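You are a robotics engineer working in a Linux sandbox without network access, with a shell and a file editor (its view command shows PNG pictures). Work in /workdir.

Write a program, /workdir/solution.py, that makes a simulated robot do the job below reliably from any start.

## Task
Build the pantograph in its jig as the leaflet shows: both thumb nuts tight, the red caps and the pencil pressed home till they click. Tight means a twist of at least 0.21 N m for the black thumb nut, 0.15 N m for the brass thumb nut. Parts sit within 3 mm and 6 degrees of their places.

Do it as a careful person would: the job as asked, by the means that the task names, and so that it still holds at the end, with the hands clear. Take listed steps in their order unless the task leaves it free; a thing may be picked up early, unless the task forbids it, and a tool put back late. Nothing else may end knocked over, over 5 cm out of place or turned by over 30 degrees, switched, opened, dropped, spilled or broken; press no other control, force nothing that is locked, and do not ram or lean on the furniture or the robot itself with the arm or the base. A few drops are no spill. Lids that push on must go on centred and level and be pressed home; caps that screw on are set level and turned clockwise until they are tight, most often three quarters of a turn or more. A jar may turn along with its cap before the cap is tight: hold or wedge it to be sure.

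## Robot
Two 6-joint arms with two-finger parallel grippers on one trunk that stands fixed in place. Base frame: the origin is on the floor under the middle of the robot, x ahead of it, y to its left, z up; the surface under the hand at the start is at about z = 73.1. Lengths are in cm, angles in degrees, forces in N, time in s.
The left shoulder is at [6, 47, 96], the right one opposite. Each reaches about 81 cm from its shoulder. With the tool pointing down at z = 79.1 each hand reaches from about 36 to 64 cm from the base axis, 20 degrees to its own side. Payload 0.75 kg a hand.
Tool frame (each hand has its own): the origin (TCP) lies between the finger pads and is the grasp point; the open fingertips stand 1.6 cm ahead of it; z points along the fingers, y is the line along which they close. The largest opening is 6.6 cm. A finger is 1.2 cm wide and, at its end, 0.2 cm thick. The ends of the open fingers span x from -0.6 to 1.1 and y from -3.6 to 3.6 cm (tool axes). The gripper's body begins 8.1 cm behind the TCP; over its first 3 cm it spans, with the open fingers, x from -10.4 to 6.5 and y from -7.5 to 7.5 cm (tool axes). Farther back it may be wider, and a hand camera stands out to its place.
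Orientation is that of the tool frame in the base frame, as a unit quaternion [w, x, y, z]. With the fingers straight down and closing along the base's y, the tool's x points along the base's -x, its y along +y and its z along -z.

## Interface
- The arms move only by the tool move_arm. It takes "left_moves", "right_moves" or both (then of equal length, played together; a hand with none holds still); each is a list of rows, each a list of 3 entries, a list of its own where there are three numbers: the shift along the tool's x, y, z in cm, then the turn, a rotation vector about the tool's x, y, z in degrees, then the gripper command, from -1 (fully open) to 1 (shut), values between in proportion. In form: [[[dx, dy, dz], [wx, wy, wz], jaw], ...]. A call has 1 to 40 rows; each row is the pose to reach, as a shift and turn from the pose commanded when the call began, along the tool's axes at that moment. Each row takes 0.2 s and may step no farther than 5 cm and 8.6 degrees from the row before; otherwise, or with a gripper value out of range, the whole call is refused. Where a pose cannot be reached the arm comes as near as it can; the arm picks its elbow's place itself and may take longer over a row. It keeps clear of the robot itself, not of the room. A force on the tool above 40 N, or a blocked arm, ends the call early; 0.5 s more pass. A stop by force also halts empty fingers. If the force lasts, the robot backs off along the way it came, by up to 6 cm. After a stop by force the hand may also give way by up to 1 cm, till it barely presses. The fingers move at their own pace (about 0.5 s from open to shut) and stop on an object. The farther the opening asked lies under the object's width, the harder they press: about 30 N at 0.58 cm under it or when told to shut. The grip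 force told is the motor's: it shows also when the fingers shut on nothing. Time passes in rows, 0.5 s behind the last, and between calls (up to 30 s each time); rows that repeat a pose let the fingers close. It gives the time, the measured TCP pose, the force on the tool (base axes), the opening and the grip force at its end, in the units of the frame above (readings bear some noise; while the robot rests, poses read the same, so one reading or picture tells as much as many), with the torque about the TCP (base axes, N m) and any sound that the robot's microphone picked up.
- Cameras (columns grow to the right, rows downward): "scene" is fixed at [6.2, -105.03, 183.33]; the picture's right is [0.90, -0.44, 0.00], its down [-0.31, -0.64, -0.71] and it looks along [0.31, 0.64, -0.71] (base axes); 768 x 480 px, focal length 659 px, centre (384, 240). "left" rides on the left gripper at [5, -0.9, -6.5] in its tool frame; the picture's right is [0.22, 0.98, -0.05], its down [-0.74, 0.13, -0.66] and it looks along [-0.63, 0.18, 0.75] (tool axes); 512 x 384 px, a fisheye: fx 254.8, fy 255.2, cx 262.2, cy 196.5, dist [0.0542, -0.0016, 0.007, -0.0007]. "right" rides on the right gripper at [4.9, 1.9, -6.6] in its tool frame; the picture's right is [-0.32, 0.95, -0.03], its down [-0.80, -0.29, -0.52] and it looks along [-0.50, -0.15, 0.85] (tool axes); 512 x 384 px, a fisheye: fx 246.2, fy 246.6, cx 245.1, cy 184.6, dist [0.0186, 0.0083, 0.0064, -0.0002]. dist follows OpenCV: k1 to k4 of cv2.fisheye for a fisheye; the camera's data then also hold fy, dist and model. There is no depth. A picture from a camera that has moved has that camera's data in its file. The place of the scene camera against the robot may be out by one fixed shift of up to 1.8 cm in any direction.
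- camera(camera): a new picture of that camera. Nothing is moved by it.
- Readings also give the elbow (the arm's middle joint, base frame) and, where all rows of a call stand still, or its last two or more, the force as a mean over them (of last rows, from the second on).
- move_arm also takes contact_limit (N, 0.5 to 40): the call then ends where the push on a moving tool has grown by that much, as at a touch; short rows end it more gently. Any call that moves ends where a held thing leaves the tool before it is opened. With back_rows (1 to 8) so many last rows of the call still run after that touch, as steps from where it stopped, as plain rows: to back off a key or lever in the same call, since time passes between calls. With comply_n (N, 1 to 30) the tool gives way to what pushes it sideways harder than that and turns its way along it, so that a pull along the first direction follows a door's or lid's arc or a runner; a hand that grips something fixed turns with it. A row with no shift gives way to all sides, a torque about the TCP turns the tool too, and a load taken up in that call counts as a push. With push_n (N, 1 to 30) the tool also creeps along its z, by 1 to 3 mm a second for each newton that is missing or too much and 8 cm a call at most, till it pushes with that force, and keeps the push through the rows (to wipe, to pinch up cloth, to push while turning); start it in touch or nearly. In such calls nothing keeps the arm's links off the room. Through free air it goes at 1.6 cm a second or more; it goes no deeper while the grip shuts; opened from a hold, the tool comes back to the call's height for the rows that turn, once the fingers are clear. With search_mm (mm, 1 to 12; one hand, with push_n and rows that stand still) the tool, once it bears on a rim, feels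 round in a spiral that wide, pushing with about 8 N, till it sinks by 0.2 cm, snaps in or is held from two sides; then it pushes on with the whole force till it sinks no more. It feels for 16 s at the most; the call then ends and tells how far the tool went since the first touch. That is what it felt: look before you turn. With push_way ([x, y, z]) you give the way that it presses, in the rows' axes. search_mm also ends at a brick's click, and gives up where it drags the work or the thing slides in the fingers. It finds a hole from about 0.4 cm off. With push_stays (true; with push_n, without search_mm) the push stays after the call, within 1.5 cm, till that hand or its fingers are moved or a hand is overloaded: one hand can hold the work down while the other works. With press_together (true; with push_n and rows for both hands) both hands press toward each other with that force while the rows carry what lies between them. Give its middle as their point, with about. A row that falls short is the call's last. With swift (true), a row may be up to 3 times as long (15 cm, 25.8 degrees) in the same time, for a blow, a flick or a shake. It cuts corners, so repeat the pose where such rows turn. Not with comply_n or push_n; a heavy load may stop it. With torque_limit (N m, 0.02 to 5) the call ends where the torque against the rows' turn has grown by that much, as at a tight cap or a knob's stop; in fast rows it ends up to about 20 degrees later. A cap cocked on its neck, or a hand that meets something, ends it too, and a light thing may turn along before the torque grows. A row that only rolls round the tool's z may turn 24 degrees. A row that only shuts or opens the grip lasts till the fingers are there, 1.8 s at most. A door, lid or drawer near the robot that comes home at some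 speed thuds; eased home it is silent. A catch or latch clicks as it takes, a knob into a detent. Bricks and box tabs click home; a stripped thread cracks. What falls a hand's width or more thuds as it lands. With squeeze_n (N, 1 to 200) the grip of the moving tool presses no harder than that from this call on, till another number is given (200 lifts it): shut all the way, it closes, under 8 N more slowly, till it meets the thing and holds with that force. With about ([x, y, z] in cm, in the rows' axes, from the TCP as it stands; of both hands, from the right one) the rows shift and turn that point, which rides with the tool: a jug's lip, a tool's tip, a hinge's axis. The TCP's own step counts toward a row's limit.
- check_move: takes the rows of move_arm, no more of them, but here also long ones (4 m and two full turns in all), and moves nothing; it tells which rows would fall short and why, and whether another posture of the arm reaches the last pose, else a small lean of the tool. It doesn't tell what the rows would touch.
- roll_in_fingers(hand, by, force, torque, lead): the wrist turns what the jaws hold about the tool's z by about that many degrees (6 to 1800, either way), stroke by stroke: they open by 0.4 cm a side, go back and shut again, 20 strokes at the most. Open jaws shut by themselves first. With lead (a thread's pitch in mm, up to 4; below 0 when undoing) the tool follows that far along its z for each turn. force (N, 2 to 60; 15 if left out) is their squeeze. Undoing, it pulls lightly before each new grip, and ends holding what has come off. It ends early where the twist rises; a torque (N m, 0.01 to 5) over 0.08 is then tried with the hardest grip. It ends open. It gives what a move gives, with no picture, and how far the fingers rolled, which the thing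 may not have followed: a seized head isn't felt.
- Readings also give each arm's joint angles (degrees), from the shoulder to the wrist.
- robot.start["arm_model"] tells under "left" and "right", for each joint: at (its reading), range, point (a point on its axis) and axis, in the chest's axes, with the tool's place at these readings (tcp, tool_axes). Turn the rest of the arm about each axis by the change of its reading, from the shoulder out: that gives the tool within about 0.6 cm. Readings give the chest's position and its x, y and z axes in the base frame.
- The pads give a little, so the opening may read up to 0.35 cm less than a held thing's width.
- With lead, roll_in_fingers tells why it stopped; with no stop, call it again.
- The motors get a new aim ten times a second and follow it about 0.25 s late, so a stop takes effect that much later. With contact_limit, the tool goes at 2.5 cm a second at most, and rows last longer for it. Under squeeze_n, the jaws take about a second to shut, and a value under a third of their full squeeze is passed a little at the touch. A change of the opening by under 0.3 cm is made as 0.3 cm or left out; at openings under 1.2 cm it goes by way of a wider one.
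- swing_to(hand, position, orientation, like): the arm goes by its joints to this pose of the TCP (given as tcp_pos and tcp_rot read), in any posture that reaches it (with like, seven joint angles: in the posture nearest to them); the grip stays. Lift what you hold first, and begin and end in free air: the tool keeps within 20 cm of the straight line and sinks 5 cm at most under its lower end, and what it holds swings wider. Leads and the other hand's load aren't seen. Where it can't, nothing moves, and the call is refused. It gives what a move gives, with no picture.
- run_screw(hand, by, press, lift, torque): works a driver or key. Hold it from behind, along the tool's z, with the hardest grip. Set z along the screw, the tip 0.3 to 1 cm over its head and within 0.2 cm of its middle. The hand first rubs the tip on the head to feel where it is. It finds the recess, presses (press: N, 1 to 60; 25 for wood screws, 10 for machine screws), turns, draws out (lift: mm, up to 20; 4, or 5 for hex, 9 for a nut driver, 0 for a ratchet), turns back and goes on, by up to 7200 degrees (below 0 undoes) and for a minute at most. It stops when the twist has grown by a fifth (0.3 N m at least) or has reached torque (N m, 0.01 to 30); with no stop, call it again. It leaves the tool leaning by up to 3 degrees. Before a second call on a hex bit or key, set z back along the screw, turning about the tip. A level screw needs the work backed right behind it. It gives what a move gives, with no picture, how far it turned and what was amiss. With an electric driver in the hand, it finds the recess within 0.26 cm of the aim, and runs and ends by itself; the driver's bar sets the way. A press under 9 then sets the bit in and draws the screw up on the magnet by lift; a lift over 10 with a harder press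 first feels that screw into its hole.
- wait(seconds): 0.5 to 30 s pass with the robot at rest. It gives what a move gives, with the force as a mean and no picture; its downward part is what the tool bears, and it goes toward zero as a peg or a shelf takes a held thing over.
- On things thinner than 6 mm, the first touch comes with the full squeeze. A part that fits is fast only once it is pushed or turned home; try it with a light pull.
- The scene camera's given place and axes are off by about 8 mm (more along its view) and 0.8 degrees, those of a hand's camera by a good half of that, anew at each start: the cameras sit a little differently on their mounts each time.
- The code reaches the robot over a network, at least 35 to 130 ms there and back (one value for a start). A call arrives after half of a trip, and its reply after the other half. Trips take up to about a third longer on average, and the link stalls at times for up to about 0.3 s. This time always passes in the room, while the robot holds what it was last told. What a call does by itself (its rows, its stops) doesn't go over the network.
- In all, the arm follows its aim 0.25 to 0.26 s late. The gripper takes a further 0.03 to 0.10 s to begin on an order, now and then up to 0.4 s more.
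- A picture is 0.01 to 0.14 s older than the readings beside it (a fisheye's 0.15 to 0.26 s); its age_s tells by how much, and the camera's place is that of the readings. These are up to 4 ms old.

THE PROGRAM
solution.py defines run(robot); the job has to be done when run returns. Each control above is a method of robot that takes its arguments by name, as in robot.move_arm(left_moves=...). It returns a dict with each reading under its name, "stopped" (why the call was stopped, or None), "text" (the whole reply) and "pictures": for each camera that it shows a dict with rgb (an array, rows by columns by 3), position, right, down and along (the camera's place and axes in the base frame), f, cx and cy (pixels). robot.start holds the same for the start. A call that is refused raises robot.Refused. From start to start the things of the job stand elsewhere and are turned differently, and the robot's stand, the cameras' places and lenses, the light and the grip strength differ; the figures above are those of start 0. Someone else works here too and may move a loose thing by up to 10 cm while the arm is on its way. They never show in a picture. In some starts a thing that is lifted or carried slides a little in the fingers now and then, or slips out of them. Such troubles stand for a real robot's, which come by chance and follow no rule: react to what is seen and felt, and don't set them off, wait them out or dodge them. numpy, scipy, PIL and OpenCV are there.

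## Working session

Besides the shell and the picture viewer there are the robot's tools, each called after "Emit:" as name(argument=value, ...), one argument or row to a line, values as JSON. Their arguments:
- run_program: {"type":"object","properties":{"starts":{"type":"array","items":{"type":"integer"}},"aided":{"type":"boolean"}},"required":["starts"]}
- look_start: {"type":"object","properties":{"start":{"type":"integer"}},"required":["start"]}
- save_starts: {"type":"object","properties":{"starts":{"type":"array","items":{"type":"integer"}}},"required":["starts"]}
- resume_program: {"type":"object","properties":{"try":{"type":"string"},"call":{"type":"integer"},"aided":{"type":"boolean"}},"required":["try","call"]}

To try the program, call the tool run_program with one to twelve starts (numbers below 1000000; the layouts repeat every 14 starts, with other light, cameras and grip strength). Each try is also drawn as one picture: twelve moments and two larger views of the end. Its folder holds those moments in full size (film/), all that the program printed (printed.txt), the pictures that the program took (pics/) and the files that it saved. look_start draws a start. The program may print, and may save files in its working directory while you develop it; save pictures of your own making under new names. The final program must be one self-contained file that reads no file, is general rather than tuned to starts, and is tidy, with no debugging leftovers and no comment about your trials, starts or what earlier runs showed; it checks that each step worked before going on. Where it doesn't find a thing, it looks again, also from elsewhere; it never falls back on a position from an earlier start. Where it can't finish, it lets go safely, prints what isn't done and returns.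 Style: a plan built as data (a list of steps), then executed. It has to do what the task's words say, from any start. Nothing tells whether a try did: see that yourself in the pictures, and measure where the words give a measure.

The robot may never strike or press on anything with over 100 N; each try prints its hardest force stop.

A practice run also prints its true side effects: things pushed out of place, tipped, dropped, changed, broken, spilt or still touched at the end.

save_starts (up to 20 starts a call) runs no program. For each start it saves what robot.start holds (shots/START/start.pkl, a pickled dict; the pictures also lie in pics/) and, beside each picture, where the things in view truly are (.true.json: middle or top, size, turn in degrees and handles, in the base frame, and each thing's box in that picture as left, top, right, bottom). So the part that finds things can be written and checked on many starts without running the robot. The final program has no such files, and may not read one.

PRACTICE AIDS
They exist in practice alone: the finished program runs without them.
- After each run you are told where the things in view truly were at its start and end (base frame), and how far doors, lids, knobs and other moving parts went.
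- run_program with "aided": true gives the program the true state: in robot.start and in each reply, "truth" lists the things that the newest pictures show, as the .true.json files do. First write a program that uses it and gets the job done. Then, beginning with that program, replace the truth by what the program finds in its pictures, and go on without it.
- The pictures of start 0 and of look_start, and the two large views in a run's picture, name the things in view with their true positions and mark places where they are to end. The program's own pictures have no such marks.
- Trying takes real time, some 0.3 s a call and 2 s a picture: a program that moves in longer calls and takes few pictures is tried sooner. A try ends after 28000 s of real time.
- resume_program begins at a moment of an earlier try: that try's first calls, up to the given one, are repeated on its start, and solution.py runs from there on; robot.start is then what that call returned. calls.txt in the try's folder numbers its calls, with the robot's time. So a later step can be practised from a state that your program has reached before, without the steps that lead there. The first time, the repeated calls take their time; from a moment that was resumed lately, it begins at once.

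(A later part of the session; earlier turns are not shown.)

View /workdir/tmp/a.png

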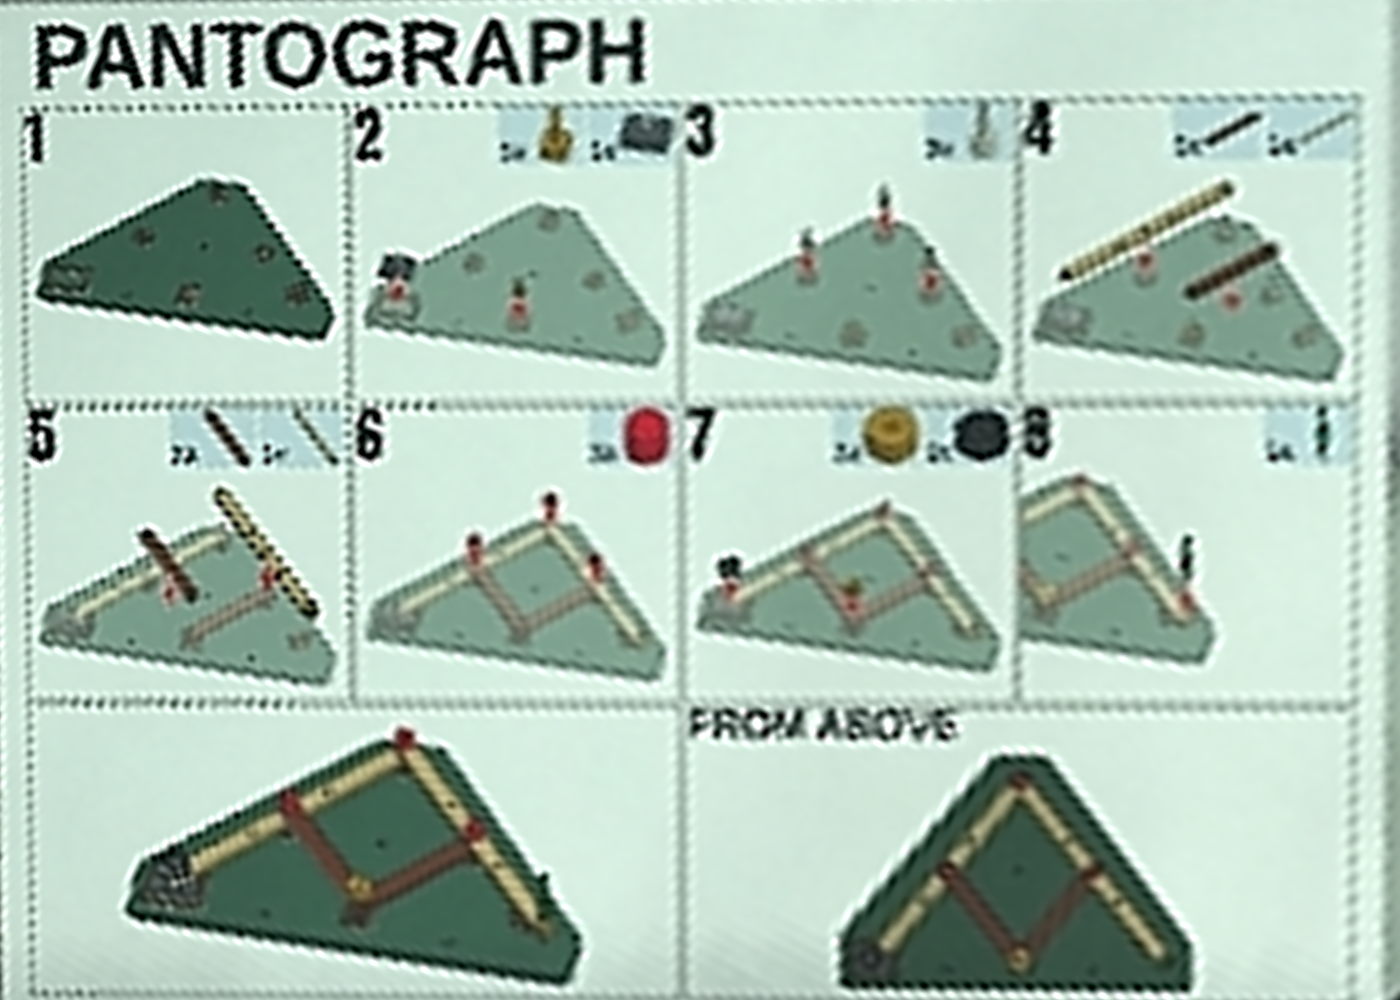

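```bash
cd /workdir; cat > solution.py <<'EOF'
import numpy as np, time, pickle, os
from scipy.spatial.transform import Rotation as Rot
LOG=[]
def quat(q): return Rot.from_quat([q[1],q[2],q[3],q[0]]).as_matrix()
DOWN=np.diag([-1.,1,-1])
def Rz(a): return Rot.from_euler('z',a,degrees=True).as_matrix()
def Ry(a): return Rot.from_euler('y',a,degrees=True).as_matrix()
class Arm:
    def __init__(s,robot,side):
        s.r=robot; s.side=side; s.last=robot.start; s.jaw=-1
    def pose(s): return np.array(s.last[s.side+'_tcp_pos']),quat(s.last[s.side+'_tcp_rot'])
    def rel(s,d,w,n=None,hold=0,**k):
        n=n or int(max(1,np.ceil(np.linalg.norm(d)/3),np.ceil(np.linalg.norm(w)/7)))
        rows=[[list(map(float,d*(i+1)/n)),list(map(float,w*(i+1)/n)),s.jaw] for i in range(n)]
        rows+=rows[-1:]*hold
        t=time.time()
        s.last=s.r.move_arm(**{s.side+'_moves':rows},**k)
        print('move %.1fs'%(time.time()-t),s.last['clock'],s.last['stopped'],list(s.last['pictures']),s.last[s.side+'_tcp_pos'],s.last[s.side+'_tcp_rot'],s.last[s.side+'_force'])
    def go(s,p,R,it=1):
        for i in range(it):
            p0,R0=s.pose()
            s.rel(R0.T@(np.array(p)-p0),Rot.from_matrix(R0.T@R).as_rotvec(degrees=True))
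    def pic(s,cam=None):
        t=time.time()
        r=s.r.camera(camera=cam or s.side)
        r=dict(r); r['pictures']={k:dict(v) for k,v in r['pictures'].items()}
        print('pic %.1fs'%(time.time()-t),list(r))
        LOG.append((r,{k:v for k,v in s.last.items() if k!='pictures'}))
def run(robot):
    print(os.getcwd())
    print(robot.start.get('truth'))
    L=Arm(robot,'left'); R=Arm(robot,'right')
    L.go([42,-3,95],DOWN,2); print(L.last['text']); L.pic()
    L.go([55,-3,92],Ry(-15)@DOWN,2); L.pic()
    L.go([50,-3,86],Ry(20)@DOWN,2); L.pic()
    L.go([46,-5,80],DOWN,2); L.pic()
    L.go([46,12,80],DOWN,2); L.pic()
    L.go([54,30,90],Ry(20)@DOWN,2); L.pic()
    L.go([52,30,80],Rz(-30)@DOWN,2); L.pic()
    R.go([42,-47,92],Ry(15)@DOWN,2); R.pic()
    R.go([38,-45,81],DOWN,2); R.pic()
    R.go([46,-47,81],DOWN,2); R.pic()
    R.jaw=1; R.go([46,-47,81],DOWN,2); R.pic()
    R.pic('scene')
    pickle.dump(LOG,open('log.pkl','wb'))
EOF
```

```text
(no output)
```

Emit:
run_program(
  starts=[0],
  aided=true,
)

```text
start 0: the program ran to its end; ended at 25 s after 34 calls; force stops 0; side effects: none; picture: runs/003_start0/film.png
truly, at the start (base frame, cm): anchor block middle [55.3, -42.8, 75.3], turned 87.0 degrees; tracer pin middle [47.1, -54.4, 75.6], turned -104.0 degrees; pivot pin middle [37.7, -37.4, 75.6], turned 173.0 degrees; pivot pin middle [39.0, -45.3, 75.6], turned -62.0 degrees; pivot pin middle [35.4, -49.3, 75.6], turned -35.0 degrees; anchor bar middle [60.8, 34.8, 74.9], turned -32.0 degrees; pencil bar middle [59.5, 30.5, 75.7], turned 147.0 degrees; short bar middle [51.1, 27.9, 74.9], turned 152.0 degrees; short bar middle [49.9, 23.8, 74.9], turned 147.0 degrees; black thumb nut middle [53.8, -49.4, 74.6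], turned 120.0 degrees; brass thumb nut middle [47.5, -46.0, 74.6], turned 23.0 degrees; pivot cap middle [45.5, -39.5, 74.5], turned -75.0 degrees; pivot cap middle [43.8, -47.6, 74.5], turned -125.0 degrees; pivot cap middle [41.0, -54.3, 74.5], turned -140.0 degrees; green pencil middle [53.9, -56.1, 78.8], turned 166.0 degrees; parts board middle [46.6, -47.7, 75.8], turned -104.0 degrees
truly, at the end (base frame, cm): anchor block middle [55.3, -42.8, 75.3], turned 87.0 degrees; tracer pin middle [47.1, -54.4, 75.6], turned -104.0 degrees; pivot pin middle [37.7, -37.4, 75.6], turned 173.0 degrees; pivot pin middle [39.0, -45.3, 75.6], turned -62.0 degrees; pivot pin middle [35.4, -49.3, 75.6], turned -35.0 degrees; anchor bar middle [60.8, 34.8, 74.9], turned -32.0 degrees; pencil bar middle [59.5, 30.5, 75.7], turned 147.0 degrees; short bar middle [51.1, 27.9, 74.9], turned 152.0 degrees; short bar middle [49.9, 23.8, 74.9], turned 147.0 degrees; black thumb nut middle [53.8, -49.4, 74.6], turned 120.0 degrees; brass thumb nut middle [47.5, -46.0, 74.6], turned 23.0 degrees; pivot cap middle [45.5, -39.5, 74.5], turned -75.0 degrees; pivot cap middle [43.8, -47.6, 74.5], turned -125.0 degrees; pivot cap middle [41.0, -54.3, 74.5], turned -140.0 degrees; green pencil middle [53.9, -56.1, 78.8], turned 166.0 degrees; parts board middle [46.6, -47.7, 75.8], turned -104.0 degrees
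ed', 'text', 'taken', 'truth', 'pictures']
move 0.4s 2.7 None [] [33.17, -3.76, 95.2] [0.003, -0.001, 1.0, -0.001] [-0.1, 0.0, 1.1]
move 0.4s 3.6 None [] [33.45, -3.62, 94.92] [0.004, -0.001, 1.0, 0.001] [-0.4, 2.1, 0.1]
pic 0.5s ['stopped', 'text', 'taken', 'truth', 'pictures']
move 0.4s 4.6 None [] [33.77, -3.51, 92.94] [-0.001, -0.003, 1.0, 0.015] [2.2, -5.4, -2.0]
move 0.3s 5.4 None [] [33.9, -3.47, 94.76] [0.004, 0.001, 1.0, 0.0] [-3.0, 4.0, 1.0]
pic 0.6s ['stopped', 'text', 'taken', 'truth', 'pictures']
move 0.3s 6.3 None [] [34.54, -3.48, 93.45] [0.002, 0.0, 1.0, 0.002] [0.2, -1.3, 0.8]
move 0.3s 7.1 None [] [35.18, -3.58, 93.23] [0.005, 0.0, 1.0, -0.006] [-0.9, 3.9, 1.1]
pic 0.5s ['stopped', 'text', 'taken', 'truth', 'pictures']
move 0.9s 9.5 None [] [46.02, 12.04, 79.94] [-0.003, -0.002, 1.0, 0.001] [4.4, -3.3, 1.8]
move 0.3s 10.3 None [] [46.03, 12.05, 79.85] [-0.003, 0.003, 1.0, -0.001] [3.5, -4.0, 1.9]
pic 0.7s ['stopped', 'text', 'taken', 'truth', 'pictures']
move 0.9s 12.6 None [] [53.79, 29.85, 90.01] [-0.172, -0.003, 0.985, -0.001] [-15.0, 5.1, -2.1]
move 0.3s 13.4 None [] [53.99, 29.99, 90.06] [-0.174, 0.002, 0.985, -0.002] [-17.4, 5.0, -3.5]
pic 0.6s ['stopped', 'text', 'taken', 'truth', 'pictures']
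move 0.8s 15.3 None [] [51.67, 30.42, 78.58] [-0.018, 0.255, 0.967, 0.0] [10.3, -3.2, -3.2]
move 0.4s 16.1 None [] [52.08, 30.01, 79.94] [0.002, 0.261, 0.965, 0.0] [9.7, -3.1, -2.5]
pic 0.7s ['stopped', 'text', 'taken', 'truth', 'pictures']
move 0.7s 17.8 None [] [41.61, -47.09, 92.16] [-0.132, -0.001, 0.991, 0.0] [-8.8, -0.9, -0.9]
move 0.4s 18.6 None [] [42.13, -47.0, 92.01] [-0.131, -0.001, 0.991, -0.001] [-9.2, 0.0, -0.7]
pic 0.7s ['stopped', 'text', 'taken', 'truth', 'pictures']
move 0.6s 20.1 None [] [38.53, -44.99, 80.74] [-0.004, 0.004, 1.0, -0.002] [5.6, 0.4, -0.6]
move 0.3s 20.9 None [] [37.74, -44.95, 80.52] [-0.005, 0.0, 1.0, -0.001] [8.3, 0.5, -5.1]
pic 0.6s ['stopped', 'text', 'taken', 'truth', 'pictures']
move 0.5s 22.2 None [] [45.82, -46.89, 81.87] [0.01, -0.003, 1.0, 0.003] [-8.0, -0.2, 0.5]
move 0.4s 23.0 None [] [46.08, -47.09, 81.09] [0.002, 0.002, 1.0, 0.0] [-9.3, -1.0, 0.6]
pic 0.5s ['stopped', 'text', 'taken', 'truth', 'pictures']
move 0.5s 24.4 None [] [46.04, -46.95, 80.92] [-0.002, 0.0, 1.0, 0.001] [-7.0, 0.8, 0.5]
move 0.3s 25.2 None [] [46.16, -46.94, 80.92] [0.001, 0.0, 1.0, 0.001] [0.8, 0.6, 2.0]
pic 0.5s ['stopped', 'text', 'taken', 'truth', 'pictures']
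pic 0.4s ['stopped', 'text', 'taken', 'truth', 'pictures']
```

```bash
cd /workdir; ls runs/003_start0 runs/003_start0/*/; head -c 5000 runs/003_start0/printed.txt | tail -c 2600; cat runs/003_start0/calls.txt | head -20; python3 -c "
import cv2,numpy as np,glob
f=sorted(glob.glob('runs/003_start0/pics/*.png')); f=[x for x in f if 'scene' not in x and '000_' not in x]
ims=[cv2.imread(x) for x in f]
while len(ims)%3: ims.append(ims[0]*0)
cv2.imwrite('tmp/a.png',np.vstack([np.hstack(ims[i:i+3]) for i in range(0,len(ims),3)]))
"
```

```text
runs/003_start0:
calls.txt
film
film.png
log.pkl
pics
printed.txt
solution.py

runs/003_start0/film/:
00_0s.png
01_5s.png
02_5s.png
03_10s.png
04_10s.png
05_16s.png
06_16s.png
07_22s.png
08_22s.png
09_25s.png
10_25s.png
11_25s.png

runs/003_start0/pics/:
000_left.json
000_left.png
000_right.json
000_right.png
000_scene.json
000_scene.png
003_left.json
003_left.png
006_left.json
006_left.png
010_left.json
010_left.png
013_left.json
013_left.png
016_left.json
016_left.png
020_left.json
020_left.png
024_left.json
024_left.png
027_right.json
027_right.png
030_right.json
030_right.png
034_right.json
034_right.png
037_right.json
037_right.png
038_scene.json
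038_scene.png
_rot: [-0.001, -0.001, 1.0, 0.001]
left_force: [-2.6, 4.9, -0.3]
left_ft_torque: [-0.1, -0.14, 0.01]
left_grip_width: 6.59
left_grasp_force: 0.1
left_joint angles: [62.6, 58.9, 0.0, 13.8, 0.1, 107.4, 62.7]
left_elbow: [19.2, 21.52, 106.41]
left hand out of reach, approached as far as the arm can: row 1 (row 1: the arm is stretched; short by 2.2 cm and 0.0 degrees)
right_tcp_pos: [33.15, -48.34, 103.71]
right_tcp_rot: [-0.005, -0.001, 1.0, 0.002]
right_force: [-1.5, 0.3, -1.2]
right_ft_torque: [-0.1, -0.13, -0.01]
right_grip_width: 6.59
right_grasp_force: 0.0
right_joint angles: [-2.9, -15.8, 0.0, 111.2, 0.2, 85.3, -3.1]
right_elbow: [3.51, -46.9, 126.48]
left joints allow a turn about the tool's z of: [230.0, -110.0]
chest position: [-0.01, -0.0, 96.01]
chest axes: [[1.0, 0.0, 0.0], [0.0, 1.0, 0.0], [0.0, 0.0, 1.0]]
pic 0.6s ['stopped', 'text', 'taken', 'truth', 'pictures']
move 0.4s 2.7 None [] [33.17, -3.76, 95.2] [0.003, -0.001, 1.0, -0.001] [-0.1, 0.0, 1.1]
move 0.4s 3.6 None [] [33.45, -3.62, 94.92] [0.004, -0.001, 1.0, 0.001] [-0.4, 2.1, 0.1]
pic 0.5s ['stopped', 'text', 'taken', 'truth', 'pictures']
move 0.4s 4.6 None [] [33.77, -3.51, 92.94] [-0.001, -0.003, 1.0, 0.015] [2.2, -5.4, -2.0]
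move 0.3s 5.4 None [] [33.9, -3.47, 94.76] [0.004, 0.001, 1.0, 0.0] [-3.0, 4.0, 1.0]
pic 0.6s ['stopped', 'text', 'taken', 'truth', 'pictures']
move 0.3s 6.3 None [] [34.54, -3.48, 93.45] [0.002, 0.0, 1.0, 0.002] [0.2, -1.3, 0.8]
move 0.3s 7.1 None [] [35.18, -3.58, 93.23] [0.005, 0.0, 1.0, -0.006] [-0.9, 3.9, 1.1]
pic 0.5s ['stopped', 'text', 'taken', 'truth', 'pictures']
move 0.9s 9.5 None [] [46.02, 12.04, 79.94] [-0.003, -0.002, 1.0, 0.001] [4.4, -3.3, 1.8]
move 0.3s 10.3 None [] [46.03, 12.05, 79.85] [-0.003, 0.003, 1.0, -0.001] [3.5, -4.0, 1.9]
pic 0.7s ['stopped', 'text', 'taken', 'truth', 'pictures']
move 0.9s 12.6 None [] [53.79, 29.85, 90.01] [-0.172, -0.003, 0.985, -0.001] [-15.0, 5.1, -2.1]
move 0.3s 13.4 None [] [53.99, 29.99, 90.06] [-0.174, 0.002, 0.985, -0.002] [-17.4, 5.0, -3.5]
pic 0.6s ['stopped', 'text', 'taken', 'truth', 'pictures']
move 0.8s 15.3 None [] [51.67, 30.42, 78.58] [-0.018, 0.255, 0.967, 0.0] [10.3, -3.2, -3.2]
move 0.4s 16.1 None [] [52.08, 30.01, 79.94] [0.002, 0.261, 0.965, 0.0] [9.7, -3.1, -2.5]
pic 0.7s ['stopped', 'text', 'taken', 'truth', 'pictures']
move 0.7s 17.8 None [] [41.61, -47.09, 92.16] [-0.132, -0.001, 0.991, 0.0] [-8.8, -0.9, -0.9]
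move 0.4s 18.6 None [] [42.13, -47.0, 92.01] [-0.131, -0.001, 0.991, -0.001] [-9.2, 0.0, -0.7]
pic 0.7s ['stopped', 'text', 'taken', 'truth', 'pictures']
move 0.6s 20.1 None [] [38.53,1 1.0 s move_arm
2 1.8 s move_arm
3 1.9 s camera
4 2.7 s move_arm
5 3.6 s move_arm
6 3.7 s camera
7 4.6 s move_arm
8 5.4 s move_arm
9 5.5 s camera
10 6.3 s move_arm
11 7.1 s move_arm
12 7.2 s camera
13 9.5 s move_arm
14 10.3 s move_arm
15 10.4 s camera
16 12.6 s move_arm
17 13.4 s move_arm
18 13.5 s camera
19 15.3 s move_arm
20 16.1 s move_arm
```

View /workdir/runs/003_start0/film.png

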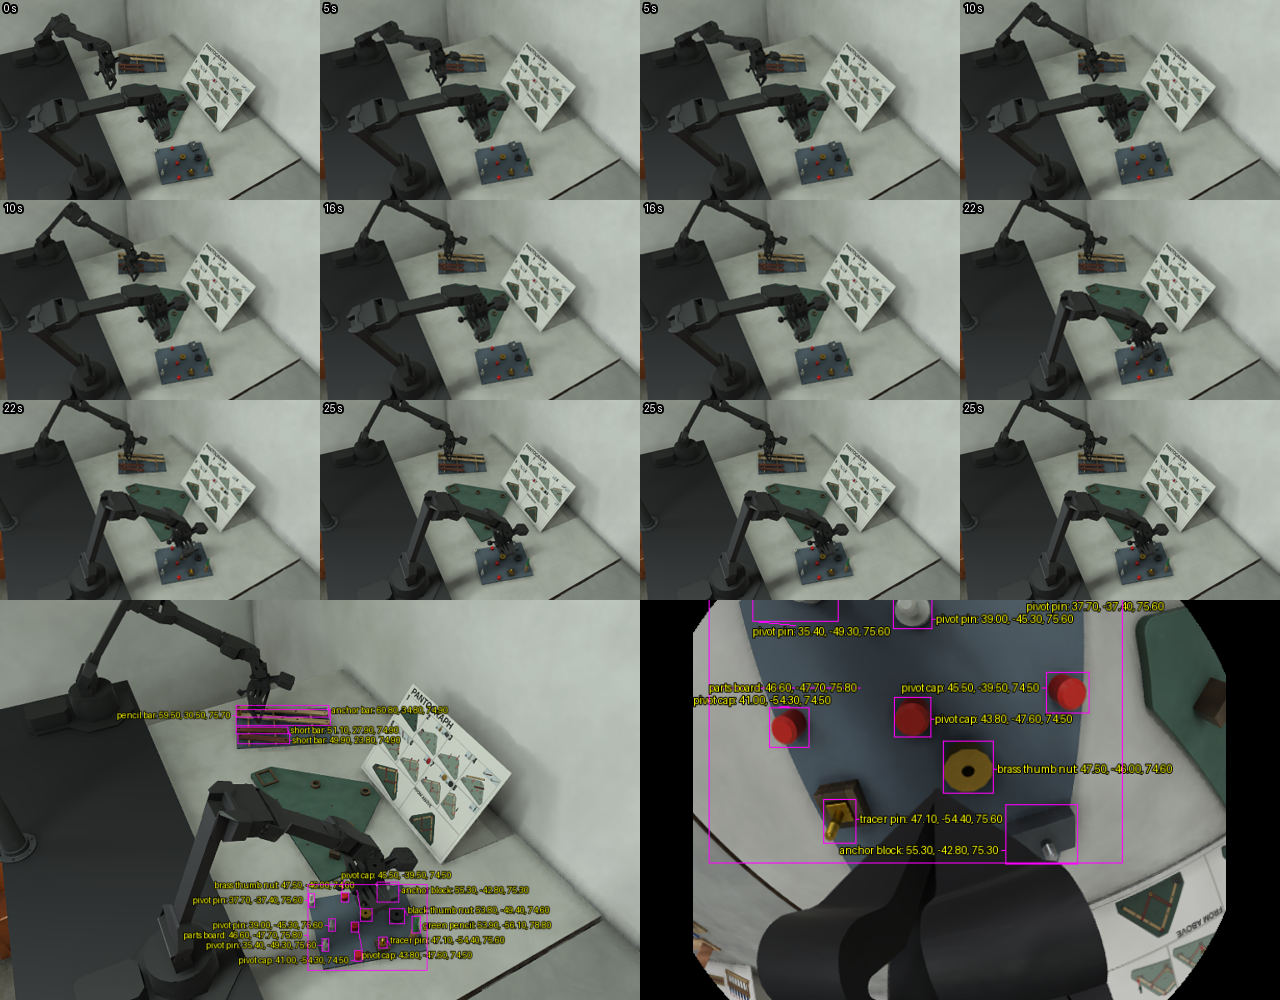

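View /workdir/tmp/a.png

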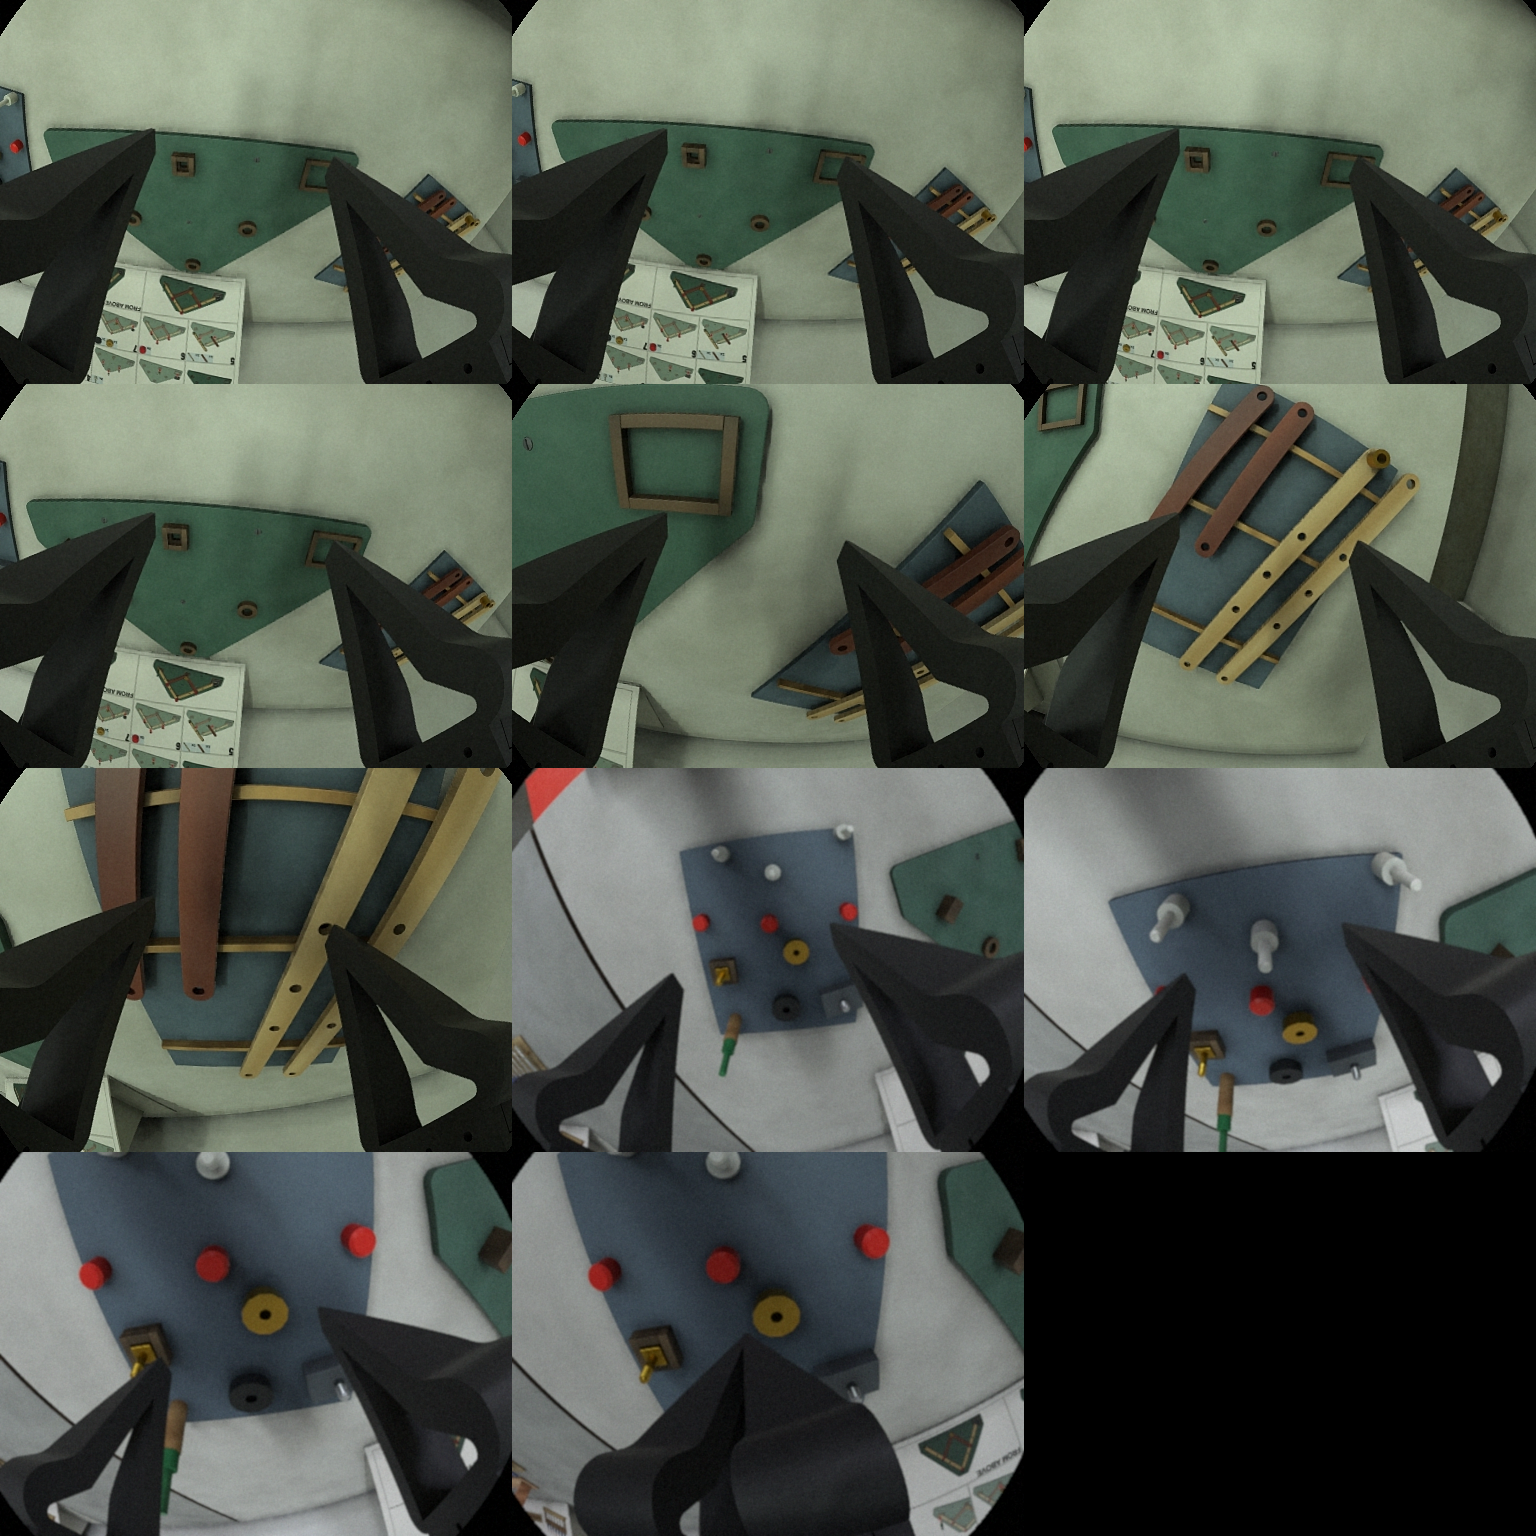

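```bash
cd /workdir; mkdir -p dev; cat > dev/util.py <<'EOF'
import numpy as np, cv2, json, pickle, glob
def load_start(i): return pickle.load(open(f'/workdir/shots/{i}/start.pkl','rb'))
def truth(i):
    T={}
    for c in ['scene','left','right']:
        for t in json.load(open(f'/workdir/shots/{i}/pics/000_{c}.true.json'))['things']:
            T[(t['name'],tuple(t.get('centre',[0])))]=t
    return list(T.values())
def proj(p,X):
    R=np.array([p['right'],p['down'],p['along']]); c=(X-np.array(p['position']))@R.T
    if 'dist' in p:
        r=np.hypot(c[...,0],c[...,1]); th=np.arctan2(r,c[...,2]); k=p['dist']; t2=th*th
        s=th*(1+t2*(k[0]+t2*(k[1]+t2*(k[2]+t2*k[3]))))/np.maximum(r,1e-9)
        return np.stack([p['cx']+p['f']*s*c[...,0],p['cy']+p['fy']*s*c[...,1]],-1)
    return np.stack([p['cx']+p['f']*c[...,0]/c[...,2],p['cy']+p['f']*c[...,1]/c[...,2]],-1)
def montage(ims,n,path):
    ims=list(ims)
    h=max(i.shape[0] for i in ims); w=max(i.shape[1] for i in ims)
    ims=[cv2.copyMakeBorder(i,0,h-i.shape[0],0,w-i.shape[1],cv2.BORDER_CONSTANT) for i in ims]
    while len(ims)%n: ims.append(ims[0]*0)
    cv2.imwrite(path,np.vstack([np.hstack(ims[i:i+n]) for i in range(0,len(ims),n)]))
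EOF
cd dev; python3 -c "
from util import *
ims=[]
for i in range(14):
    d=load_start(i); p=d['pictures']['scene']
    z=[t for t in truth(i) if t['name']=='parts board'][0]['foot_top_z'][0]+1
    k=4
    ys,xs=np.meshgrid(np.arange(62,-62,-1/k),np.arange(95,15,-1/k))
    uv=proj(p,np.stack([xs,ys,xs*0+z],-1)).astype(np.float32)
    im=cv2.remap(p['rgb'][...,::-1].copy(),uv[...,0],uv[...,1],cv2.INTER_LINEAR)
    for y in(47,-47):
        for r,c in((60,(0,0,255)),(70,(255,0,0))): cv2.circle(im,(int((62-y)*k),int((95-6)*k)),r*k,c,1)
    cv2.putText(im,str(i),(10,30),0,1,(0,0,255),2)
    ims.append(im)
montage(ims,3,'../tmp/a.png')
"
```

```text
(no output)
```

View /workdir/tmp/a.png

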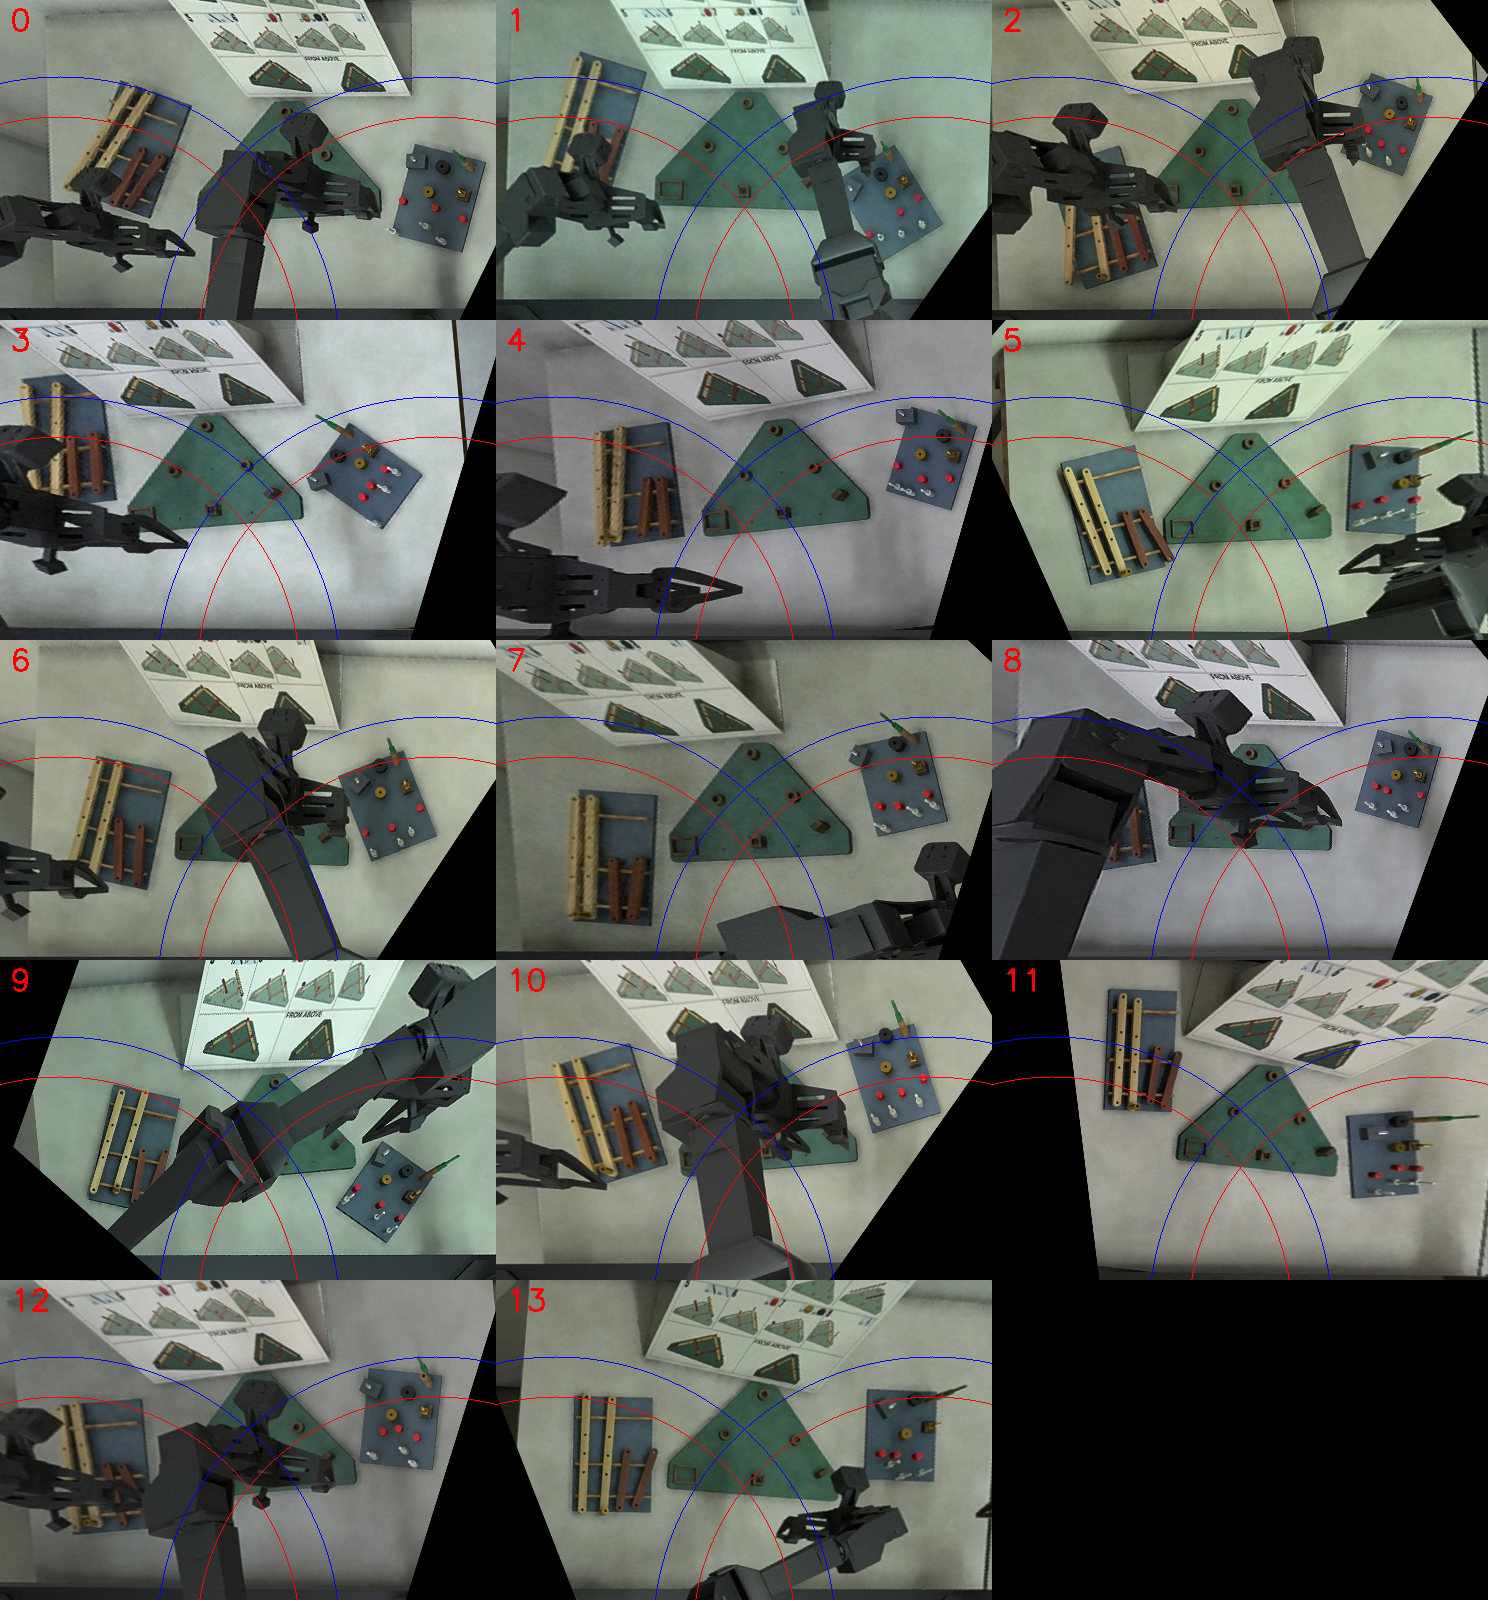

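Emit:
save_starts(
  starts=[14,15,16,17,18,19,20,21,22,23,24,25,26,27,28,29,30,31,32,33],
)

```text
shots/14: start.pkl, pics/000_scene.true.json, pics/000_right.true.json, pics/000_left.true.json
shots/15: start.pkl, pics/000_scene.true.json, pics/000_right.true.json, pics/000_left.true.json
shots/16: start.pkl, pics/000_scene.true.json, pics/000_right.true.json, pics/000_left.true.json
shots/17: start.pkl, pics/000_scene.true.json, pics/000_right.true.json, pics/000_left.true.json
shots/18: start.pkl, pics/000_scene.true.json, pics/000_right.true.json, pics/000_left.true.json
shots/19: start.pkl, pics/000_scene.true.json, pics/000_right.true.json, pics/000_left.true.json
shots/20: start.pkl, pics/000_scene.true.json, pics/000_right.true.json, pics/000_left.true.json
shots/21: start.pkl, pics/000_scene.true.json, pics/000_right.true.json, pics/000_left.true.json
shots/22: start.pkl, pics/000_scene.true.json, pics/000_right.true.json, pics/000_left.true.json
shots/23: start.pkl, pics/000_scene.true.json, pics/000_right.true.json, pics/000_left.true.json
shots/24: start.pkl, pics/000_scene.true.json, pics/000_right.true.json, pics/000_left.true.json
shots/25: start.pkl, pics/000_scene.true.json, pics/000_right.true.json, pics/000_left.true.json
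shots/26: start.pkl, pics/000_scene.true.json, pics/000_right.true.json, pics/000_left.true.json
shots/27: start.pkl, pics/000_scene.true.json, pics/000_right.true.json, pics/000_left.true.json
shots/28: start.pkl, pics/000_scene.true.json, pics/000_right.true.json, pics/000_left.true.json
shots/29: start.pkl, pics/000_scene.true.json, pics/000_right.true.json, pics/000_left.true.json
shots/30: start.pkl, pics/000_scene.true.json, pics/000_right.true.json, pics/000_left.true.json
shots/31: start.pkl, pics/000_scene.true.json, pics/000_right.true.json, pics/000_left.true.json
shots/32: start.pkl, pics/000_scene.true.json, pics/000_right.true.json, pics/000_left.true.json
shots/33: start.pkl, pics/000_scene.true.json, pics/000_right.true.json, pics/000_left.true.json
```

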